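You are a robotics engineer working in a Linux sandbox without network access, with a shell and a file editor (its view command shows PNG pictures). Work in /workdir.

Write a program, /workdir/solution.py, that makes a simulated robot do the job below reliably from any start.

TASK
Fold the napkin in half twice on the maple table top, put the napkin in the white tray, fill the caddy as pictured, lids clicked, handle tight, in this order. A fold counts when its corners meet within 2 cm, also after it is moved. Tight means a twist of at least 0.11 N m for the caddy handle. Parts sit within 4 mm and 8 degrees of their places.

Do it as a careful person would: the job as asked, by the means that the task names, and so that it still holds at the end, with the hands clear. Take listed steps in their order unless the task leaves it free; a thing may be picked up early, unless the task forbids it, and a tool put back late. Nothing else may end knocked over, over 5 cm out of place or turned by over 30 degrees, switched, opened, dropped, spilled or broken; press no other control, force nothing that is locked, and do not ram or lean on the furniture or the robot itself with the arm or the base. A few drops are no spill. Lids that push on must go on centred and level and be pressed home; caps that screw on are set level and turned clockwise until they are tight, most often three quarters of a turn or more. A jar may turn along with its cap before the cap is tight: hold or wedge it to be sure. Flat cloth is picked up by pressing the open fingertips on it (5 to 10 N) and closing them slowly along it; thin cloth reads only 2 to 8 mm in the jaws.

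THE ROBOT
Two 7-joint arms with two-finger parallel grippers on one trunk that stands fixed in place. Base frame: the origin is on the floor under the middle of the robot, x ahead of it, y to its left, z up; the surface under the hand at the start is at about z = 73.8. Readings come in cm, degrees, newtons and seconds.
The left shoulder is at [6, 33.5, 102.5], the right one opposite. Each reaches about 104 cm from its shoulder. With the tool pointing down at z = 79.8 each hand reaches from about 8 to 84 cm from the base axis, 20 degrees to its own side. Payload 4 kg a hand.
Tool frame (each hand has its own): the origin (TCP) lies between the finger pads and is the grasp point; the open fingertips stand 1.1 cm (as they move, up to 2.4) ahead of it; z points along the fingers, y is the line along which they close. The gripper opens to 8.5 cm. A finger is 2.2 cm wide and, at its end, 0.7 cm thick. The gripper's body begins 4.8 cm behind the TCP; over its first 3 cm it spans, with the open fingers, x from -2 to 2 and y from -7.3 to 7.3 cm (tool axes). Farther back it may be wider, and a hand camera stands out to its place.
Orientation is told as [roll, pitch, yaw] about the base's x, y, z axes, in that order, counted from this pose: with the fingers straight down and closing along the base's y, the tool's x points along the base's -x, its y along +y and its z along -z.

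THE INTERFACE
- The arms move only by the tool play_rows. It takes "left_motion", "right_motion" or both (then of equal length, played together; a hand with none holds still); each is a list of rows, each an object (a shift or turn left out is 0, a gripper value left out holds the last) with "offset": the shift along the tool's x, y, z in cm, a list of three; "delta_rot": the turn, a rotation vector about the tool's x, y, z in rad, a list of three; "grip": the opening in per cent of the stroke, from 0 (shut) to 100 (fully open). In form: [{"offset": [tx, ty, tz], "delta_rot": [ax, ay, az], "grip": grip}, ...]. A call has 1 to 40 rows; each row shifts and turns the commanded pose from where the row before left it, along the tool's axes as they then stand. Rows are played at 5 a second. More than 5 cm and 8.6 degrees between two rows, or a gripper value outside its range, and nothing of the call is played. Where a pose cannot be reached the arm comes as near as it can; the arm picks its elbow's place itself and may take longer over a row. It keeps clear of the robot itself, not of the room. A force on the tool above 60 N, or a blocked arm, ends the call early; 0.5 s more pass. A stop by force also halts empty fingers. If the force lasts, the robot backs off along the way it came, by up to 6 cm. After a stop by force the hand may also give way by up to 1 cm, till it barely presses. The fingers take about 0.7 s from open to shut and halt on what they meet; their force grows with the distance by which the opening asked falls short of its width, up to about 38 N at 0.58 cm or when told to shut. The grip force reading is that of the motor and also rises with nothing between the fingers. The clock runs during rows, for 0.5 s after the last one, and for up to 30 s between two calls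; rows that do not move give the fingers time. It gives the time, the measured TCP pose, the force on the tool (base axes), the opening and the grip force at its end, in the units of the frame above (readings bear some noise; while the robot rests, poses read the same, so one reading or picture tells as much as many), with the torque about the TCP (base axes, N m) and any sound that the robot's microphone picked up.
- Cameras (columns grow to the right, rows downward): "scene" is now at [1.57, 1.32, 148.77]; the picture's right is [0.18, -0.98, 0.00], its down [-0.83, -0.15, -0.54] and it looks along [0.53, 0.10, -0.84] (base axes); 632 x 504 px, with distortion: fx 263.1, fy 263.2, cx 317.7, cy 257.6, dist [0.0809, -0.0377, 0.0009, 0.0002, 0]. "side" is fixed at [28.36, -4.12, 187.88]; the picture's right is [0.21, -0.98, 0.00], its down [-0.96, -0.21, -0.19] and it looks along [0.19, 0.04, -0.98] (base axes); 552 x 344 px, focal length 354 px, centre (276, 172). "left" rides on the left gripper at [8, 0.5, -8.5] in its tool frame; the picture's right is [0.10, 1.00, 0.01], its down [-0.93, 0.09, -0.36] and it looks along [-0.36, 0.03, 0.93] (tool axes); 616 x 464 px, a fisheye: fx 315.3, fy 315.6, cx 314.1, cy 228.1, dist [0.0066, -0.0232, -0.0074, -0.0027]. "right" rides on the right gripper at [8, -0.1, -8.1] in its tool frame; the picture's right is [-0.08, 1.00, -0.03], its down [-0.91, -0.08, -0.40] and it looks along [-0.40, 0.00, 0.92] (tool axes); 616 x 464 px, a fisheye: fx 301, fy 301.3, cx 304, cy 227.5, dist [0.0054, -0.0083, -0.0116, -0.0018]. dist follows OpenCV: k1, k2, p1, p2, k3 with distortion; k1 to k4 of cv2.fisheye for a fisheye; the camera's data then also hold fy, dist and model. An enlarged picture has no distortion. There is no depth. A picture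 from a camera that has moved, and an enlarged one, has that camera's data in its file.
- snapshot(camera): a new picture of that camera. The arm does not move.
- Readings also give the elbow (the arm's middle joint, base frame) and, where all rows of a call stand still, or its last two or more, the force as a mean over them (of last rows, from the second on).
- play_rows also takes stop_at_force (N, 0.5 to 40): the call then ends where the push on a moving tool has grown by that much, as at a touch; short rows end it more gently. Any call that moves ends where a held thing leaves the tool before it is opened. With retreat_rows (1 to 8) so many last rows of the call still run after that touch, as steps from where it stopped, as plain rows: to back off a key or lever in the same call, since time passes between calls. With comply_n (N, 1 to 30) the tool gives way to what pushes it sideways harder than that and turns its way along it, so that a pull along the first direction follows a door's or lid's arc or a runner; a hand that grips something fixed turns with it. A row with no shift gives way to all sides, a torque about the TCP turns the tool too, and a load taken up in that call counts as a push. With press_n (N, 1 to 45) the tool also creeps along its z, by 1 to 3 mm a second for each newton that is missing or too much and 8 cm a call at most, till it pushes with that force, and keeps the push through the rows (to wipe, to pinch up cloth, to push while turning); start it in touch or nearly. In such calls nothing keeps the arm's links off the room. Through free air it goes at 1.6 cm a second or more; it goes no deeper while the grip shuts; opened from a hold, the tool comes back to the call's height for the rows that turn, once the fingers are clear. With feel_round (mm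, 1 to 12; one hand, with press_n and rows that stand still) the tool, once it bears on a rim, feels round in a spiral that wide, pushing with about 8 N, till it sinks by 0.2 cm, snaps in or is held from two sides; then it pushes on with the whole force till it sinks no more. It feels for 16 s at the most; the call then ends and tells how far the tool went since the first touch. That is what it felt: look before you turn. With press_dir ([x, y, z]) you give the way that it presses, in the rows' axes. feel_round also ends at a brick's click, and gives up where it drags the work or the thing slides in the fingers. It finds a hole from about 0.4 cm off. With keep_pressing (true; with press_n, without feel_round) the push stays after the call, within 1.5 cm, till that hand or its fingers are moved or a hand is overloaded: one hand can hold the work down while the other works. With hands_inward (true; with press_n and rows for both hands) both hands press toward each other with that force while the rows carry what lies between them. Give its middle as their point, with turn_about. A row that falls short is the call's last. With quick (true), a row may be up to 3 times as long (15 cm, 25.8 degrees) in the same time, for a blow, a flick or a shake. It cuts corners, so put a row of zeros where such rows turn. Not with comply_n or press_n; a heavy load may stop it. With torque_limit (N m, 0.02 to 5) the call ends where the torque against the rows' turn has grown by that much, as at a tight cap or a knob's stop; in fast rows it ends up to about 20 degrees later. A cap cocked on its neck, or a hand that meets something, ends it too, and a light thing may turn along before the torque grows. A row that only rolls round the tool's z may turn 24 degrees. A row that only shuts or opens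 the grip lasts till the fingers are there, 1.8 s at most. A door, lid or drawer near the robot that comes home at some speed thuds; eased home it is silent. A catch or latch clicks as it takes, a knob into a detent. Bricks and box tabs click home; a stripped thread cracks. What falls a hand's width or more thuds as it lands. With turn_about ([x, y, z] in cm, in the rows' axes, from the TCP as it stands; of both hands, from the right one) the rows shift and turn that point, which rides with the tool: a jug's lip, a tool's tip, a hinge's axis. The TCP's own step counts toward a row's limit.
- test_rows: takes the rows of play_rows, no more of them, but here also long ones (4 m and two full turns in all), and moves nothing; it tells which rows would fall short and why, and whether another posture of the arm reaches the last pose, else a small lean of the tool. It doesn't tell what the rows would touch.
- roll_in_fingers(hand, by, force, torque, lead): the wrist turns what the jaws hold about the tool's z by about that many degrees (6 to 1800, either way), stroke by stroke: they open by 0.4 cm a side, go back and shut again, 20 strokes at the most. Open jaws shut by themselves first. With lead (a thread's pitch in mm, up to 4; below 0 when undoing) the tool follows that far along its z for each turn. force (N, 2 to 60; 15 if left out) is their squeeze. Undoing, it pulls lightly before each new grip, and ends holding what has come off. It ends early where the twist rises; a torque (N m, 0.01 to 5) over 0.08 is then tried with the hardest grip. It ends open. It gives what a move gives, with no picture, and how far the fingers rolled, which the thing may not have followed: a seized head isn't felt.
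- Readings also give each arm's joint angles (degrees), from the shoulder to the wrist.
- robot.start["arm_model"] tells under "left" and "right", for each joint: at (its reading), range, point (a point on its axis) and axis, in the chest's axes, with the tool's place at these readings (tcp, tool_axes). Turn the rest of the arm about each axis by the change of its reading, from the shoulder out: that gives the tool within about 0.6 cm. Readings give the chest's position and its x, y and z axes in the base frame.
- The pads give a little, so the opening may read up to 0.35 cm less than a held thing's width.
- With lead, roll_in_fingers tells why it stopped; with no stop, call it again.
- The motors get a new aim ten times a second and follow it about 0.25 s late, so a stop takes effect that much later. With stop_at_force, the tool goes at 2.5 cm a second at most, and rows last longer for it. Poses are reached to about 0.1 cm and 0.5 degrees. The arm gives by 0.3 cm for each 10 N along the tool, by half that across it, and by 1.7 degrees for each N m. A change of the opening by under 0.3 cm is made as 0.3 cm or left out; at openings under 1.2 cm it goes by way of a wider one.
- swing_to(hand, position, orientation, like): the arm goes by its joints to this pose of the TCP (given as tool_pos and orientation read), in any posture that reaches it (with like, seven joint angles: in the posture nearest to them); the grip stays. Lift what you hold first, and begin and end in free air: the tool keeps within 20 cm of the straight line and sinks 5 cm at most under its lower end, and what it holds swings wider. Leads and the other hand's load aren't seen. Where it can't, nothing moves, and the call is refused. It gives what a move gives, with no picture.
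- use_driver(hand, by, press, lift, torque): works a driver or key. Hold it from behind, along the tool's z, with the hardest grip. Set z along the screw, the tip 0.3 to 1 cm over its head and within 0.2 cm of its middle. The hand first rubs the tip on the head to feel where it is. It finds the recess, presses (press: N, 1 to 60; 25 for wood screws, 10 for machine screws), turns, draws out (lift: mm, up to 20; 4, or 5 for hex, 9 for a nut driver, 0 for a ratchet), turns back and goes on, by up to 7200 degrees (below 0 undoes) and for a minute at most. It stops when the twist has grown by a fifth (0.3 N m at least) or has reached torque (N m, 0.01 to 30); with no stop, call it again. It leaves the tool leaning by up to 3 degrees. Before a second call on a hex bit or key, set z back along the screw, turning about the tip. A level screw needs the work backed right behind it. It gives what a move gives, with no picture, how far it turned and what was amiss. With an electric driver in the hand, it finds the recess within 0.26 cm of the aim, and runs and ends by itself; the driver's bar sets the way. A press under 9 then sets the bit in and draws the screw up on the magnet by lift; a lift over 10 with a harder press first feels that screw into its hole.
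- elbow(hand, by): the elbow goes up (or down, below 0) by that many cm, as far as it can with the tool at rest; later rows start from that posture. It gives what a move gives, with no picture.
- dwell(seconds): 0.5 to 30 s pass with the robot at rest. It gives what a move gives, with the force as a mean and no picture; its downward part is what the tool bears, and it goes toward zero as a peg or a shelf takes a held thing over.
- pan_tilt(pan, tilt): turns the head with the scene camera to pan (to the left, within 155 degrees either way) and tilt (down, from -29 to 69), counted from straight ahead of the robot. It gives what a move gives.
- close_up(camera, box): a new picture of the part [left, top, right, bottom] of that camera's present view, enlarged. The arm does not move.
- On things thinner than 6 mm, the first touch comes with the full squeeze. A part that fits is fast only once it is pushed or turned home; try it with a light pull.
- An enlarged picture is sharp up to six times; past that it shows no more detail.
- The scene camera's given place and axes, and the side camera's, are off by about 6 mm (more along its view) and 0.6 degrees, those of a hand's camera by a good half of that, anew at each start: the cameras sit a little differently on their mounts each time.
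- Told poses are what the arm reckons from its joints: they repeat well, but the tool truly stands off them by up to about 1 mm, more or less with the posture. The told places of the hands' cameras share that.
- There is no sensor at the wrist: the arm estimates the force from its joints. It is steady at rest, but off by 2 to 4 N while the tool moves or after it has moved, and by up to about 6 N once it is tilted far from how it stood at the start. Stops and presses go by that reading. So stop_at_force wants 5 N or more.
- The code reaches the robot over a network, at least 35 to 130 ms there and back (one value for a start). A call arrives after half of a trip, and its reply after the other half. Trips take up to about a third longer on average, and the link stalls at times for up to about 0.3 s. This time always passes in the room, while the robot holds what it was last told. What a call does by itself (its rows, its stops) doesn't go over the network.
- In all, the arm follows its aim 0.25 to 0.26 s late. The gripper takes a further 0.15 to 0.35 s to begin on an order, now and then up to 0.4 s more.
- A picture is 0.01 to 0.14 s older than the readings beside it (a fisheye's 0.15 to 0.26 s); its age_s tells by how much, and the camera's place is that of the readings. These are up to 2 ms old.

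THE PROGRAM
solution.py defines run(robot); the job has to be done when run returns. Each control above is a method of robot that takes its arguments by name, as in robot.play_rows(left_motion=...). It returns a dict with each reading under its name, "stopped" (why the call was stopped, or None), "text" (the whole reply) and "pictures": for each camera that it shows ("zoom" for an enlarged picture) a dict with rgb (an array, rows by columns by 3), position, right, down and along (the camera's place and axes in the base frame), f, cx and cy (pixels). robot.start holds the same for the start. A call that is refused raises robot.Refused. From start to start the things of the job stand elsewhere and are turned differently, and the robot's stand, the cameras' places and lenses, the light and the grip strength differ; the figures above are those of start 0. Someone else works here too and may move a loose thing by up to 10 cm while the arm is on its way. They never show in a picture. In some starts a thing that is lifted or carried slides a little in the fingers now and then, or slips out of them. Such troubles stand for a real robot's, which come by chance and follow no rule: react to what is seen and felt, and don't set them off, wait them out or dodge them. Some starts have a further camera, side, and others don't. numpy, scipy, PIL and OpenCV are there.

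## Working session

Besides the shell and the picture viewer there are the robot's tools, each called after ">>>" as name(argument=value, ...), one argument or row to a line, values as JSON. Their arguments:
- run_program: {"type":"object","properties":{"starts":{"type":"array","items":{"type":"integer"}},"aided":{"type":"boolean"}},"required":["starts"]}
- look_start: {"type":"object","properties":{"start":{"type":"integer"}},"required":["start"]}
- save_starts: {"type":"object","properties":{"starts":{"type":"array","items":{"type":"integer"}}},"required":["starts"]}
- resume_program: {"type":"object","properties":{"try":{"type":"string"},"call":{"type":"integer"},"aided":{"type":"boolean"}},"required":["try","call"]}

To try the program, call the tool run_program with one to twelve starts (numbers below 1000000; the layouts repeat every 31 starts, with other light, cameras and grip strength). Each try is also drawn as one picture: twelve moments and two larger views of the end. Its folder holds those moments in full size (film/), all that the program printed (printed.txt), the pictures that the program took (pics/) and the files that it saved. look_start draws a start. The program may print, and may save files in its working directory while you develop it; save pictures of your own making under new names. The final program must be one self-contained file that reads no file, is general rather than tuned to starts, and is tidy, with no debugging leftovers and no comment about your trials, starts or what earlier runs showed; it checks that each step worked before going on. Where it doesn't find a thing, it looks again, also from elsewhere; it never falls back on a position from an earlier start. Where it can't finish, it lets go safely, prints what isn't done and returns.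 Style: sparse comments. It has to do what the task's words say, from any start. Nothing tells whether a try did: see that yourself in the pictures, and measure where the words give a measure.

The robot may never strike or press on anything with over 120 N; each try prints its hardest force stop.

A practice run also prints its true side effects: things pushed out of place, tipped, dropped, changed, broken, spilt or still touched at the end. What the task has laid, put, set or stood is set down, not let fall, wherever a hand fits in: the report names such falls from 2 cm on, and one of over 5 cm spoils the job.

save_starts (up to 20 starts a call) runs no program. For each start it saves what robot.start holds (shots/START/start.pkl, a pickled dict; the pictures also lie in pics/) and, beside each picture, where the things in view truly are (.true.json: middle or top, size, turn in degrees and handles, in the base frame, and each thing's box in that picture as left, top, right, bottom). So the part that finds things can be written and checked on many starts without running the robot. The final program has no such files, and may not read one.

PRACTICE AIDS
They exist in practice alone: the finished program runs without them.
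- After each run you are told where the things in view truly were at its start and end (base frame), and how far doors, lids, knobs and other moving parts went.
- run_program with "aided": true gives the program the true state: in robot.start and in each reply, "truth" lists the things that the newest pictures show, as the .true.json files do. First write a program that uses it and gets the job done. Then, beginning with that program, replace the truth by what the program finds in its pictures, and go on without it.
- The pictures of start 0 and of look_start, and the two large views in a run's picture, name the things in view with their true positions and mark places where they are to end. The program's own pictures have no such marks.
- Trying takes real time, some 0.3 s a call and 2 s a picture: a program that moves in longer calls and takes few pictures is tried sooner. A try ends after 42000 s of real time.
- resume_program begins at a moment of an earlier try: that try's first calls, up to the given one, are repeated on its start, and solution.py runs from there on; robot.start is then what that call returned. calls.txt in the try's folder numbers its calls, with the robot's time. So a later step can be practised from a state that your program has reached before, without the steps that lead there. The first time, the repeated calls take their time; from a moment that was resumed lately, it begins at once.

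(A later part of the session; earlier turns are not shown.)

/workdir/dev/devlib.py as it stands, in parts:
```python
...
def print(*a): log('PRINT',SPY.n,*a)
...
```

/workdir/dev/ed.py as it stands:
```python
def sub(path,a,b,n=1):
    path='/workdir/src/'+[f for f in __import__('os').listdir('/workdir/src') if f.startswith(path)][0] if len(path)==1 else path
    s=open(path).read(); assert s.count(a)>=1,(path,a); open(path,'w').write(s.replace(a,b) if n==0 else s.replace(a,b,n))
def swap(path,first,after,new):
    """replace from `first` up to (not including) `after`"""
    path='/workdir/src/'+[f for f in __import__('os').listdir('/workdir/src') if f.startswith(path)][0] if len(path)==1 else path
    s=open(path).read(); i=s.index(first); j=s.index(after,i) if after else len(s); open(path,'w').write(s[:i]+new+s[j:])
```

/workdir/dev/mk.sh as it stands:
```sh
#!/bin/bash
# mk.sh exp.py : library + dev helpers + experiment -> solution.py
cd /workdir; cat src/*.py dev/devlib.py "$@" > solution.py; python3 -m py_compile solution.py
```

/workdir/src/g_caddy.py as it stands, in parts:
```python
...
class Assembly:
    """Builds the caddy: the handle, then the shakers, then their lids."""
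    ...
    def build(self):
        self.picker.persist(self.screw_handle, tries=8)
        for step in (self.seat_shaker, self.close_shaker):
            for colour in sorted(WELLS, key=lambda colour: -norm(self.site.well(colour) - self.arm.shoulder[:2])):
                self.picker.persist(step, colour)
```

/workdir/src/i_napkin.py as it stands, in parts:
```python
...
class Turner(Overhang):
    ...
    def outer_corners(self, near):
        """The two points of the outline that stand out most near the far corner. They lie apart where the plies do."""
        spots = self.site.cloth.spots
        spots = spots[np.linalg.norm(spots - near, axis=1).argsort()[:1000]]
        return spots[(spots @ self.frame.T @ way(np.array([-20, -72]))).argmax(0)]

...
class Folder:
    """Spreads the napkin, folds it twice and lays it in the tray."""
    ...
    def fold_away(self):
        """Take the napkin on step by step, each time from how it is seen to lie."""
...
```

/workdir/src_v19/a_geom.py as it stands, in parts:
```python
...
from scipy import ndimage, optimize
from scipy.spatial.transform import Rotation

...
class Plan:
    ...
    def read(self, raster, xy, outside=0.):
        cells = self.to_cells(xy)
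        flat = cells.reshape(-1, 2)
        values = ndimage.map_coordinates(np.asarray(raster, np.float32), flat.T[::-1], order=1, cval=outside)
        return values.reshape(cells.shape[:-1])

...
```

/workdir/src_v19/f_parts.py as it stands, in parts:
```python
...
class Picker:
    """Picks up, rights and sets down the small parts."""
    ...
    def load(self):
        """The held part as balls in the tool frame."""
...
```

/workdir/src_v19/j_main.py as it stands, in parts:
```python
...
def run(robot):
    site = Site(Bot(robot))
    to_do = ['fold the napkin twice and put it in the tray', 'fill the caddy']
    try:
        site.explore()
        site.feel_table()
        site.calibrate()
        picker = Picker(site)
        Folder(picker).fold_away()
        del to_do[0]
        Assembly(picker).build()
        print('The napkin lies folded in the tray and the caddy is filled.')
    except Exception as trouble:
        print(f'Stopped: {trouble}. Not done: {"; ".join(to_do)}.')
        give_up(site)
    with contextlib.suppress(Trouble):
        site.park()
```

```bash
cd /workdir && d=runs/151_start155; python3 -c "
import pickle
for i in range(17):
    d=pickle.load(open('$d/state_%d.pkl'%i,'rb')); print(i,d['n'],d['caddy'][:2],d['tray'][:2])
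s=pickle.load(open('dev/starts/155.pkl','rb'))
for t in s['truth']:
    if 'caddy' in t['name']: print(t)
"; cat $d/printed.txt | tail -20; sed -n 120,200p dev/devlib.py; cat dev/t3.py
```

```text
0 23 (array([ 66.10159419, -14.68593543]), np.float64(176.69970283561105)) (array([54.85922019, 37.41101168]), np.float64(47.395634317671735))
1 64 (array([ 66.10159419, -14.68593543]), np.float64(176.69970283561105)) (array([54.85922019, 37.41101168]), np.float64(47.395634317671735))
2 66 (array([ 66.10159419, -14.68593543]), np.float64(176.69970283561105)) (array([54.85922019, 37.41101168]), np.float64(47.395634317671735))
3 80 (array([ 66.10159419, -14.68593543]), np.float64(176.69970283561105)) (array([54.85922019, 37.41101168]), np.float64(47.395634317671735))
4 100 (array([ 66.10159419, -14.68593543]), np.float64(176.69970283561105)) (array([54.85922019, 37.41101168]), np.float64(47.395634317671735))
5 102 (array([ 66.10159419, -14.68593543]), np.float64(176.69970283561105)) (array([54.85922019, 37.41101168]), np.float64(47.395634317671735))
6 116 (array([ 66.1051525 , -14.68864687]), np.float64(176.7058580136453)) (array([54.86048185, 37.4118291 ]), np.float64(47.39383418867619))
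7 136 (array([ 66.1051525 , -14.68864687]), np.float64(176.7058580136453)) (array([54.86048185, 37.4118291 ]), np.float64(47.39383418867619))
8 141 (array([ 66.1051525 , -14.68864687]), np.float64(176.7058580136453)) (array([54.86048185, 37.4118291 ]), np.float64(47.39383418867619))
9 157 (array([ 66.1051525 , -14.68864687]), np.float64(176.7058580136453)) (array([54.85071696, 37.40067012]), np.float64(47.404652585315006))
10 165 (array([ 66.1051525 , -14.68864687]), np.float64(176.7058580136453)) (array([54.85716122, 37.4007754 ]), np.float64(47.40160654388887))
11 173 (array([ 66.1051525 , -14.68864687]), np.float64(176.7058580136453)) (array([54.85451056, 37.39668904]), np.float64(47.40167964683374))
12 181 (array([ 66.1051525 , -14.68864687]), np.float64(176.7058580136453)) (array([54.85158118, 37.40563103]), np.float64(47.402257812052625))
13 196 (array([ 66.1051525 , -14.68864687]), np.float64(176.7058580136453)) (array([54.85158118, 37.40563103]), np.float64(47.402257812052625))
14 207 (array([ 66.1051525 , -14.68864687]), np.float64(176.7058580136453)) (array([54.85248049, 37.39532601]), np.float64(47.397490277917456))
15 215 (array([ 66.1051525 , -14.68864687]), np.float64(176.7058580136453)) (array([54.85502268, 37.40681364]), np.float64(47.40112422919153))
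16 256 (array([ 66.1051525 , -14.68864687]), np.float64(176.7058580136453)) (array([54.8625605 , 37.40548721]), np.float64(47.39781374033373))
{'name': 'sprinkle caddy', 'centre': [66.1, -14.7, 76.2], 'size': [13.0, 13.0, 3.6], 'yaw': 87.0, 'tilt': 0, 'foot_top_z': [74.4, 78.0]}
{'name': 'caddy handle', 'centre': [42.2, -31.2, 75.8], 'size': [2.8, 2.8, 9.2], 'yaw': -63.0, 'tilt': 90, 'foot_top_z': [74.4, 77.2]}
    log(' ',tag,'len %.1f lag %.1f %.1f across %.1f %.1f s %.1f %.1f mid %.1f'%(c[0,1]-c[1,1],c[3,1]-c[0,1],c[1,1]-c[2,1],c[3,0]-c[0,0],c[2,0]-c[1,0],c[0,0],c[1,0],c[:,1].mean()-site.table.local(b.right.tip)[1]),b.left.gap,b.right.gap)
def ridge(site):
    if SPY.truth: keep(site.bot.zoom('scene',(site.bot.left.tip+site.bot.right.tip)/2,14))
def corners(site,tag=''):
    if not SPY.truth: return
    site.bot.look('scene'); tb=site.table
    log(' ',tag,' '.join('%.1f,%.1f,%.1f'%(*tb.local(p),p[2]-tb.z) for p in np.array(SPY.truth['napkin']['own_corners'])),'g',site.bot.left.gap,site.bot.right.gap,'call',SPY.n)
def verdict(site):
    if not SPY.truth: return
    site.park(); site.bot.look('scene'); T=SPY.truth; c=T['sprinkle caddy']; z=T['maple table top']['top'][2]; c0=[t for t in SPY.start['truth'] if t['name']=='sprinkle caddy'][0]
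    f=lambda n,xy:'%.2f/%.1f'%(norm(np.array(T[n]['centre'][:2])-xy),T[n]['centre'][2]-z) if n in T else '?'
    yaw=site.caddy.yaw+wrap(c['yaw']-site.caddy.yaw,90); w=lambda k:np.array(c['centre'][:2])+spun(WELLS[k],yaw)
    log('END caddy %.1f %d'%(norm(np.subtract(c['centre'],c0['centre'])),wrap(c['yaw']-c0['yaw'])),'H',f('caddy handle',c['centre'][:2]),'S',*[f(k+' sprinkle shaker',w(k)) for k in WELLS],'L',*[f(k+' shaker lid',w(k)) for k in WELLS])
def corner_zoom(site):
    return
    if not SPY.truth: return
    c=np.array(SPY.truth['napkin']['own_corners']); v=site.bot.zoom('scene',c.mean(0),5); keep(v)
    d=dict(v.__dict__); d['rgb']=cv2.imencode('.png',d['rgb'])[1]; pickle.dump((d,c),open(f'corner_{SHOTS[0]-1}.pkl','wb'))
def in_hand(site,arm):
    if not SPY.truth: return
    c=np.array(SPY.truth['napkin']['own_corners']); y,l=yaw_and_lean(arm.axes)
    if norm(c.mean(0)-arm.tip)<5: log('  inhand',' '.join('%.1f,%.1f,%.1f'%tuple(p) for p in (c-arm.tip)@arm.axes),'spread %.1f'%np.linalg.norm(c[:,None]-c,axis=2).max(),'yaw %d lean %d h %.1f g %.2f'%(y,norm(l),arm.tip[2]-site.table.z,arm.gap))
@guarded
def run(bot):
    P['cap']=1500
    site=Site(bot)
    site.explore(); site.feel_table(); site.calibrate(); check(site); snapshot(site)
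    p=Picker(site); F=Folder(p); log('lane',F.lane())
    try: F.fold_away(); log('NAPKIN DONE',SPY.now)
    except Trouble as t: log('NAPKIN FAILED',t); return
    keep(bot.zoom('scene',at(site.tray.xy,site.table.z),17))
    try: Assembly(p).build()
    finally: verdict(site); keep(bot.zoom('scene',at(site.caddy.xy,site.table.z+3),12))
```

```bash
cd /workdir && cat src/e_site.py
```

```text
ROUGH_TABLE_HEIGHT = 74.
STAND_FRONT = 17.
SMALLEST_HEAP = 70.
HANDLE, LYING_HANDLE = ('handle', 'wooden'), ('lying handle', 'wooden')
FINDERS = {'shaker': find_shakers, 'lid': find_lids}

Stance = collections.namedtuple('Stance', 'cost pos axes')

# A part's mark is the point on it that the pictures give; tipped is what a quarter turn makes of it.
Kind = collections.namedtuple('Kind', 'radius height length mark tipped')
KINDS = {'shaker': Kind(SHAKER_RADIUS, SHAKER_HEIGHT, 0, SHAKER_HEIGHT, None),
         'lid': Kind(LID_RADIUS, LID_HEIGHT, 0, LID_HEIGHT, None),
         'handle': Kind(HANDLE_RADIUS, HANDLE_LENGTH, 0, HANDLE_LENGTH, None),
         'lying shaker': Kind(SHAKER_RADIUS, 2 * SHAKER_RADIUS, SHAKER_HEIGHT, SHAKER_RADIUS, 'shaker'),
         'lying lid': Kind(LID_RADIUS, 2 * LID_RADIUS, LID_HEIGHT, LID_RADIUS, 'lid'),
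         'lying handle': Kind(HANDLE_RADIUS, 2 * HANDLE_RADIUS, HANDLE_LENGTH, HANDLE_RADIUS, 'handle'),
         'upturned lid': Kind(LID_RADIUS, LID_HEIGHT, 0, LID_HEIGHT, 'lying lid')}


def hand_balls(gap):
    """The hand as balls in the tool frame: x, y, z and radius."""
    reach, pad = tip_reach(gap), gap / 2
    finger = [(x, pad + 0.4 + 0.1 * z, reach - z, 0.45) for x in (-0.7, 0.7) for z in (0.45, 1.3, 2.2)]
    finger += [(0, pad + 0.8, reach - 3.4, 1.1), (0, pad + 1.5, reach - 5.2, 1.6), (0, 3.2 + pad / 2, -6.3, 2.)]
    half = np.array(finger + [(0, 1.6, -6.6, 2.)])
    body = [(0, 0, -12, 4.3), (0, 0, -18, 4.8), (0, 0, -24, 4.8), (0, 0, -30, 5.5), (-4.8, 0, -12.5, 2.2)]
    camera = [(8.6, 0, -9.7, 2.2), (6, 0, -12, 1.5), (5.5, 0, -18, 4.2), (5.8, 2.9, -16.3, 2.3), (5.8, -2.9, -16.3, 2.3)]
    return np.vstack([half, half * [1, -1, 1, 1], body, camera])


def part_posts(name, part):
    kind = KINDS[name[0]]
    end = max(0, kind.length / 2 - 1.2)
    return [(*(part.xy + s * way(part.yaw)), kind.radius + 0.3 * bool(s), part.foot + kind.height) for s in {-end, 0, end}]


def tilted(yaws, tilts):
    """All these yaws with all these leans about the line along which the fingers close."""
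    yaws, tilts = (np.ravel(v).astype(float) for v in np.meshgrid(yaws, tilts))
    return yaws, (way(yaws) * tilts).T


class Site:
    """What stands where on the table, and how the hands get about between it."""

    def __init__(self, bot):
        self.bot = bot
        self.ahead = bot.state['head pan, tilt'][0]
        self.table = self.caddy = self.tray = self.cloth = self.scene = self.arm = self.stood_at = None
        self.heap, self.refuted = [], []
        self.parts = {}
        self.fitted = {}

    def level(self, height):
        return (self.table.z if self.table else ROUGH_TABLE_HEIGHT) + height

    def well(self, colour):
        return self.caddy.xy + spun(WELLS[colour], self.caddy.yaw)

    def in_tray(self, xy, margin):
        return np.abs((xy - self.tray.xy) @ way(self.tray.yaw + np.array([0, 90]))).max(-1) < TRAY_HALF + margin

    def posts(self, skip=()):
        """Everything on the table as upright cylinders: x, y, radius and height."""
        posts = [post for name, part in self.parts.items() if name not in skip for post in part_posts(name, part)]
        posts += [(*(self.caddy.xy if name == HANDLE else self.well(name[1])), KINDS[name[0]].radius, top)
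                  for name, top in self.fitted.items() if name not in skip]
        if 'caddy' not in skip:
            posts += [(*(self.caddy.xy + spun(offset, self.caddy.yaw)), 1.7, CADDY_HEIGHT)
                      for offset in itertools.product(np.linspace(-5.1, 5.1, 5), repeat=2)]
        if 'tray' not in skip:
            rim = Outline.square(TRAY_HALF - 0.6, 0.3, 14).placed(self.tray.xy, self.tray.yaw)
            posts += [(p.real, p.imag, 0.8, TRAY_HEIGHT) for p in rim.points]
        if 'napkin' not in skip:
            posts += self.heap
        return np.reshape(posts, (-1, 4))

    def room(self, centres, radii, skip=()):
        """The distance from each ball to the nearest thing on the table."""
        heights = centres[..., 2] - self.table.z
        room = np.full(heights.shape, 30.)
        posts = self.posts(skip)
        flat = centres.reshape(-1, 3)[:, :2]
        posts = posts[np.all((posts[:, :2] > flat.min(0) - 10) & (posts[:, :2] < flat.max(0) + 10), axis=1)]
        for x, y, radius, top in posts:
            aside, above = np.hypot(centres[..., 0] - x, centres[..., 1] - y) - radius, heights - top
            room = np.minimum(room, np.hypot(np.maximum(aside, 0), np.maximum(above, 0))
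                              + np.minimum(np.maximum(aside, above), 0))
        for foot, yaw in self.table.boards:
            behind, across = ((centres[..., :2] - foot) @ way(yaw + a) for a in (0, 90))
            beyond = np.array([(BOARD_SLOPE * heights - behind - 0.5) * 0.89, behind - BOARD_FOOT,
                               np.abs(across) - BOARD_HALF - 0.5, heights - BOARD_HEIGHT])
            room = np.minimum(room, np.linalg.norm(np.maximum(beyond, 0), axis=0) + np.minimum(beyond.max(0), 0))
        return room - radii

    def room_at(self, xy, skip=()):
        return self.room(np.insert(np.asarray(xy, float), 2, self.table.z, axis=-1), 0., skip)

    def clearance(self, pos, axes, gap, skip=(), load=()):
        """The room that the hand and its load have at each of many poses."""
        balls = np.vstack([hand_balls(gap), *load])
        centres = pos[:, None] + np.einsum('nij,mj->nmi', axes, balls[:, :3])
        in_channel = np.clip(np.minimum(-self.table.local(centres)[..., 0], centres[..., 0] - STAND_FRONT), 0, None)
        over_table = np.hypot(np.maximum(centres[..., 2] - self.table.z, 0), in_channel) - balls[:, 3]
        over_table = np.where(balls[:, 2] < -4, over_table, 30)
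        return np.minimum(self.room(centres, balls[:, 3], skip), over_table).min(1)

    def stances(self, arm, point, depth, yaws, leans, gap, skip=(), best_lean=0.):
        """Poses that have the point this deep along the fingers, each with a cost for strain and lack of room."""
        axes = tool(yaws, leans)
        pos = point - axes[..., 2] * depth
        room = self.clearance(pos, axes, gap, skip)
        cost = (arm.strain(pos, axes, yaws) + 0.6 * np.linalg.norm(leans - best_lean, axis=1)
                + 80 * np.maximum(0, 0.5 - room) + 5 * np.maximum(0, 2 - room))
        return [Stance(*stance) for stance in zip(cost, pos, axes)]

    def stance(self, *arguments, **options):
        return min(self.stances(*arguments, **options), key=lambda stance: stance.cost)

    def route(self, arm, pos, R, gap=None, skip=(), load=()):
        """Poses that lead up, across and down to a pose; a longer way would also clear a shaker that has been moved."""
        widest, lowest = max(arm.gap, gap or 0), min(arm.pos[2], pos[2])
        if norm((pos - arm.pos)[:2]) > 6:
            balls = np.vstack([hand_balls(widest), *load])
            lowest = max(lowest, *(self.level(SHAKER_HEIGHT + 0.7) + (balls[:, 3] - balls[:, :3] @ axes[2]).max() for axes in (arm.axes, R)))
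        for z in lowest + np.arange(0, 42, 1.5):
            first = arm.within_reach(at(arm.pos, max(z, arm.pos[2])), arm.axes)
            last = arm.within_reach(at(pos, max(z, pos[2])), R)
            across = arm.detour(last, R, (first, arm.axes), 1.5)
            room = self.clearance(*map(np.array, zip(*across)), widest, skip, load)
            if room.min() > 1:
                break
        poses = arm.path(first) if norm(first - arm.pos) > 0.1 else []
        poses += poses[-1:] + arm.detour(last, R, (first, arm.axes), 3.5 if len(load) else 4.5)
        return poses + (poses[-1:] + arm.path(pos, R, start=poses[-1]) if norm(last - pos) > 0.1 else [])

    def travel(self, arm, pos, R, gap=None, skip=(), load=()):
        for _ in range(2):
            poses = self.route(arm, pos, R, gap, skip, load)
            stopped = arm.play(arm.rows(poses + poses[-1:] * 2, gap))
            if stopped and len(load):
                raise Trouble(stopped)
            if norm(arm.pos - pos) < 0.8 and angle_between(arm.axes, R) < 2.5:
                return
            blocked = norm(arm.force) > 9
            self.unwind(arm, pos, R)
            if blocked:
                break
        raise Trouble(f'the {arm.name} hand does not reach its place')

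    def unwind(self, arm, pos, R):
        """Take up a fresh posture high above a pose."""
        arm.move(arm.within_reach(at(arm.pos, max(arm.pos[2], self.level(30))), arm.axes))
        with contextlib.suppress(Trouble):
            arm.swing(arm.within_reach(at(pos, max(pos[2], self.level(34))), R), R)

    def parking(self, arm):
        bearing = arm.side * 38 + self.ahead * (1.5 if arm.side * self.ahead > 0 else 0.5)
        return at(arm.shoulder[:2] + 35 * way(bearing), ROUGH_TABLE_HEIGHT + 33), tool(bearing + 180)

    def park(self, *arms):
        """Take the hands out of the head camera's view."""
        motions = {}
        for arm in arms or self.bot.arms:
            pos, R = self.parking(arm)
            if norm(arm.pos - pos) > 2:
                motions[arm] = arm.rows(self.route(arm, pos, R) if self.tray else arm.path(pos, R))
        if motions:
            self.bot.play(motions)
        for arm in motions:
            if arm.joints[5] < 0 or arm.joints[1] < -10 or norm(arm.pos - self.parking(arm)[0]) > 5:
                self.unwind(arm, *self.parking(arm))

    def explore(self):
        """Find the table, the caddy, the tray and the napkin, turning the head where they are not in view."""
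        straight = self.ahead
        for pan in (0, -30, 30, -60, 60):
            self.ahead = straight + pan
            self.park()
            self.bot.call('pan_tilt', pan=self.ahead, tilt=53)
            self.scene = view = self.bot.panorama()
            self.bot.whites['scene'] = view.white = white_of(view.rgb)
            self.table = Table(view, self.level(0))
            self.bot.wood = view.wood = self.table.wood
            if self.take_stock() and self.cloth.area > SMALLEST_HEAP:
                self.arm = self.arm or min(self.bot.arms, key=lambda arm: norm(self.caddy.xy - arm.shoulder[:2]) + 8 * arm.side)
                return
        raise Trouble('the caddy, the tray and the napkin are not all to be seen')

    def survey(self):
        self.park()
        self.scene = self.bot.panorama()
        self.take_stock()

    def take_stock(self):
        view, table = self.scene, self.table
        caddy = find_caddy(view, table.spot(28, 35), 42, self.level(CADDY_HEIGHT), table.in_view) or self.caddy
        tray = find_tray(view, table.spot(28, 70), 48, self.level(TRAY_HEIGHT), table.in_view) or self.tray
        if not (caddy and tray):
            return False
        self.caddy, self.tray = caddy, tray
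        known, self.parts = self.parts, {}
        for name, part in known.items():
            seen = name[0] not in FINDERS and part.score > 0.5 and self.sight(view, name, part.xy, 2., part.foot)
            if seen:
                self.parts[name] = part._replace(xy=seen.xy)
        self.add_sightings(view, table.spot(28, table.local(caddy.xy)[1] + 10), 42)
        self.cloth = Cloth(self, view, table.spot(24, table.local(tray.xy)[1] - 18), 44)
        self.heap = self.cloth.posts()
        return True

    def look_at_tray(self):
        view = self.bot.zoom('scene', at(self.tray.xy, self.table.z), 26)
        tray = find_tray(view, self.tray.xy, 28, self.level(TRAY_HEIGHT), self.table.in_view)
        if tray and tray.score > 0.62:
            self.tray = tray

    def look_at_cloth(self, middle, radius=22):
        self.cloth = Cloth(self, self.bot.zoom('scene', at(middle, self.table.z), radius), middle, radius + 8)
        self.heap = self.cloth.posts()
        if self.cloth.area < 20:
            raise Trouble('the napkin is not to be seen')

    def sight(self, view, name, middle, radius, foot=0., allowed=None):
        """Where a picture shows this part round about a place, or None."""
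        (kind, colour), allowed = name, allowed or within(middle, radius)
        z = self.level(foot + KINDS[kind].mark)
        if name == HANDLE:
            seen = find_upright_handle(view, middle, radius, z)
        elif kind == 'lying shaker':
            seen = find_lying_shaker(view, middle, radius, z, allowed, colour)
        elif KINDS[kind].length:
            seen = find_lying(view, middle, radius, z, allowed, LID_PROFILE if colour in HUES else HANDLE_PROFILE, colour)
        else:
            found = FINDERS[kind.split()[-1]](view, middle, radius + 4, z, allowed)
            seen = next((part for part in found if hue_gap(part.shade, colour) < 40), None)
        return seen and seen._replace(foot=foot)

    def state_of(self, name):
        """The name under which a part is known, whichever way up it is, or None."""
        return next((other for other in (*self.parts, *self.fitted)
                     if other[1] == name[1] and other[0].split()[-1] == name[0].split()[-1]), None)

    def add_sightings(self, view, middle, half):
        """Note the parts in a picture that are not yet known."""
        for kind, find in FINDERS.items():
            seen = by_colour(find(view, middle, half, self.level(KINDS[kind].mark), self.unclaimed))
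            self.parts.update({(kind, colour): part for colour, part in seen.items() if not self.state_of((kind, colour))})
        self.add_fallen(view, HANDLE, middle, half)

    def add_fallen(self, view, name, middle, half):
        """Look for a missing part on its side, also on top of the caddy."""
        if self.state_of(name):
            return
        lying = (f'lying {name[0].split()[-1]}', name[1])
        seen = [(lying, self.sight(view, lying, middle, half, 0., self.off_tray))]
        if name[1] in HUES or self.stood_at is not None:
            seen.append((lying, self.sight(view, lying, self.caddy.xy, CADDY_HALF, CADDY_HEIGHT, self.on_caddy)))
        if name[1] not in HUES and self.stood_at is not None:
            seen.append((HANDLE, self.sight(view, HANDLE, self.stood_at, 12)))
        name, part = max(seen, key=lambda pair: pair[1].score if pair[1] else 0)
        if part:
            self.parts[name] = part

    def unclaimed(self, view, xy, z):
        """Which places on a level are in view and do not show a thing that is known already."""
        free = self.table.in_view(view, xy, z)
        claims = [(self.caddy.xy, CADDY_HALF, CADDY_HEIGHT), (self.tray.xy, TRAY_HALF, TRAY_HEIGHT)]
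        claims += [(part.xy, 1.7, height) for name, part in self.parts.items() if name != LYING_HANDLE
                   for height in np.arange(KINDS[name[0]].height, 0, -1.4)]
        claims += [(self.well(name[1]), 1.7, height) for name, top in self.fitted.items() if name != HANDLE
                   for height in (top, top - 2)]
        for middle, radius, height in claims:
            seen_at = view.eye[:2] + (middle - view.eye[:2]) * (view.eye[2] - z) / (view.eye[2] - self.level(height))
            free &= np.linalg.norm(xy - seen_at, axis=-1) > radius
        return free & (self.table.local(xy)[..., 1] < self.table.local(self.tray.xy)[1] + 5)

    def unrefuted(self, xy):
        return np.all([np.linalg.norm(xy - spot, axis=-1) > 2.5 for spot in self.refuted], axis=0)

    def off_tray(self, view, xy, z):
        """A strip of wood between the tray and the napkin can look like the handle."""
        return self.unclaimed(view, xy, z) & ~self.in_tray(xy, 4.) & self.unrefuted(xy)

    def on_caddy(self, view, xy, z):
        return within(self.caddy.xy, CADDY_HALF + 1)(view, xy, z) & self.unrefuted(xy)

    def bareness(self, spots, radius):
        """The share of bare wood round each spot."""
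        photo = Photo(self.scene, self.caddy.xy, 45, self.table.z, 0.25)
        return photo.read(photo.mean(np.abs(photo.tint - self.table.wood) < 0.16, radius), spots)

    def feel_table(self):
        """Find the table's height by touching a bare spot beside the caddy."""
        arm, table = self.arm, self.table
        spots = Plan(self.caddy.xy, 30, 1.5).xy
        bare = self.bareness(spots, 4.5)
        room = np.minimum(self.room_at(spots), table.local(spots).min(2))
        worth = (60 * bare + 3 * np.minimum(room, 7) - 0.1 * np.linalg.norm(spots - table.spot(16, 36), axis=2)
                 - np.maximum(0, np.abs(np.linalg.norm(spots - arm.shoulder[:2], axis=2) - 50) - 16))
        spot = spots[np.unravel_index(worth.argmax(), worth.shape)]
        _, pos, R = self.stance(arm, at(spot, table.z), tip_reach(0), *tilted(range(0, 360, 15), [0]), 0)
        self.travel(arm, pos + 9 * UP, R, 0)
        arm.move(pos + 4 * UP, R)
        if not arm.move(pos - 4 * UP, R, speed=0.4, stop_at_force=6):
            raise Trouble('the table top was not felt')
        table.z = arm.tip[2]
        arm.shift(5 * UP)

    def landmarks(self, view):
        """Where a picture shows the rings and the round parts."""
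        marks, top = {}, self.level(CADDY_HEIGHT)
        caddy = find_caddy(view, self.caddy.xy, 12, top, within(self.caddy.xy, 3))
        for colour in WELLS if caddy else ():
            xy, _, share = snap(view, RING, caddy.xy + spun(WELLS[colour], caddy.yaw), 0, top, 0.2, turns=False)
            marks['ring', colour] = at(xy, top), share
        for name, part in self.parts.items():
            top = self.level(KINDS[name[0]].mark)
            if name[0] in FINDERS and view.sees(at(part.xy, top), 40):
                for seen in FINDERS[name[0]](view, part.xy, 6, top, within(part.xy, 2.5))[:1]:
                    marks[name] = at(seen.xy, top), seen.score
        return {name: view.project(point) for name, (point, share) in marks.items() if share > 0.7}

    def calibrate(self):
        """Look at the caddy from several sides and find how the cameras truly sit on their mounts."""
        arm, bot = self.arm, self.bot
        crowd = np.mean([self.caddy.xy] + [part.xy for part in self.parts.values()], axis=0)
        shots = [(0, self.scene, self.landmarks(self.scene))]
        for roll, height, share in ((-100, 20, 0.6), (-40, 11, 0.), (20, 22, 1.), (100, 13, 0.2)):
            point = at(self.caddy.xy + share * (crowd - self.caddy.xy), self.level(height))
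            outward = arm.bearing(point)
            yaws, tilts = np.meshgrid(outward + 180 + roll + np.array([-15, 0, 15]), np.arange(0, 31, 5))
            _, pos, R = self.stance(arm, point, 0, yaws.ravel(), np.outer(tilts, way(outward)), STROKE)
            self.travel(arm, pos, R, STROKE)
            view = bot.look(arm.name)
            if len(shots) == 1:
                bot.whites[arm.name] = view.white = self.cast_of(view)
            shots.append((1, view, self.landmarks(view)))
        errors = adjust_mounts(shots, self.caddy, self.parts, self.table.z)
        bot.errors['scene'], bot.errors[arm.name] = errors
        self.scene = self.scene.remounted(errors[0], self.scene.axes)
        self.table = Table(self.scene, self.table.z)
        self.take_stock()

    def cast_of(self, view):
        """A camera's colour cast, from how it shows the bare wood."""
        photo = Photo(self.scene, view.eye, 14, self.table.z, 0.5)
        rgb = view.sample(photo.points(self.table.z))
        shades = tint(rgb[(np.abs(photo.tint - self.table.wood) < 0.1) & (rgb.max(2) < 250) & (rgb.max(2) > 70)])
        return np.median(shades.real) + 1j * np.median(shades.imag) - self.table.wood if len(shades) else 0j


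def adjust_mounts(shots, caddy, parts, table):
    """The mounting errors of the head's and the hand's camera that make all pictures agree."""
    names = [name for name in parts if name[0] in FINDERS]

    def misses(guess):
        places = {('ring', colour): at(guess[12:14] + spun(well, guess[14]), table + CADDY_HEIGHT)
                  for colour, well in WELLS.items()}
        places.update({name: at(xy, table + KINDS[name[0]].mark) for name, xy in zip(names, guess[15:].reshape(-1, 2))})
        result = [guess[:12] / np.repeat([0.7, 0.6, 0.4, 0.35], 3)]
        for camera, view, marks in shots:
            view = view.remounted(guess[6 * camera:6 * camera + 6], view.axes)
            result += [(view.project(places[name]) - pixel) / 0.6 for name, pixel in marks.items()]
        return np.concatenate(result)

    guess = np.concatenate([np.zeros(12), caddy.xy, [caddy.yaw]] + [parts[name].xy for name in names])
    for loss in ('soft_l1', 'cauchy'):
        guess = optimize.least_squares(misses, guess, loss=loss, f_scale=2.5).x
    log('calib', guess[:12], 'rms', np.sqrt(np.mean(misses(guess)[12:] ** 2)) * 0.6, [len(s[2]) for s in shots])  # DEV
    return guess[:6], guess[6:12]
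```

```bash
cd /workdir && python3 - <<'E'
exec(open('dev/ed.py').read())
sub('a',"from scipy.spatial.transform import Rotation","from scipy.spatial.distance import pdist\nfrom scipy.spatial.transform import Rotation")
sub('i',"np.array([-20, -72])","np.array([-21, -79])")
sub('j',"""        picker = Picker(site)
        Folder(picker).fold_away()
        del to_do[0]
        Assembly(picker).build()
""","""        assembly = Assembly(Picker(site))
        Folder(assembly.picker).fold_away()
        del to_do[0]
        assembly.build()
""")
s=open('dev/t3.py').read()
s=s.replace("F=Folder(p); log","A=Assembly(p); F=Folder(p); log").replace("Assembly(p).build()","A.build()")
open('dev/t3.py','w').write(s)
E
grep -n "pdist" src/*.py | cut -c1-120; cat dev/t3.py; rm -rf src_v20; cp -r src src_v20; dev/mk.sh dev/t3.py; python3 -c "
for l in (18,20,21,23,24,25,26,27,28,3,19,15): print(186+l,end=' ')"
```

```text
src/a_geom.py:12:from scipy.spatial.distance import pdist
src/i_napkin.py:938:            self.corner_spread = pdist([*covered, *turner.outer_corners(covered.mean(0))]).max()
@guarded
def run(bot):
    P['cap']=1500
    site=Site(bot)
    site.explore(); site.feel_table(); site.calibrate(); check(site); snapshot(site)
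    p=Picker(site); A=Assembly(p); F=Folder(p); log('lane',F.lane())
    try: F.fold_away(); log('NAPKIN DONE',SPY.now)
    except Trouble as t: log('NAPKIN FAILED',t); return
    keep(bot.zoom('scene',at(site.tray.xy,site.table.z),17))
    try: A.build()
    finally: verdict(site); keep(bot.zoom('scene',at(site.caddy.xy,site.table.z+3),12))
204 206 207 209 210 211 212 213 214 189 205 201 
```

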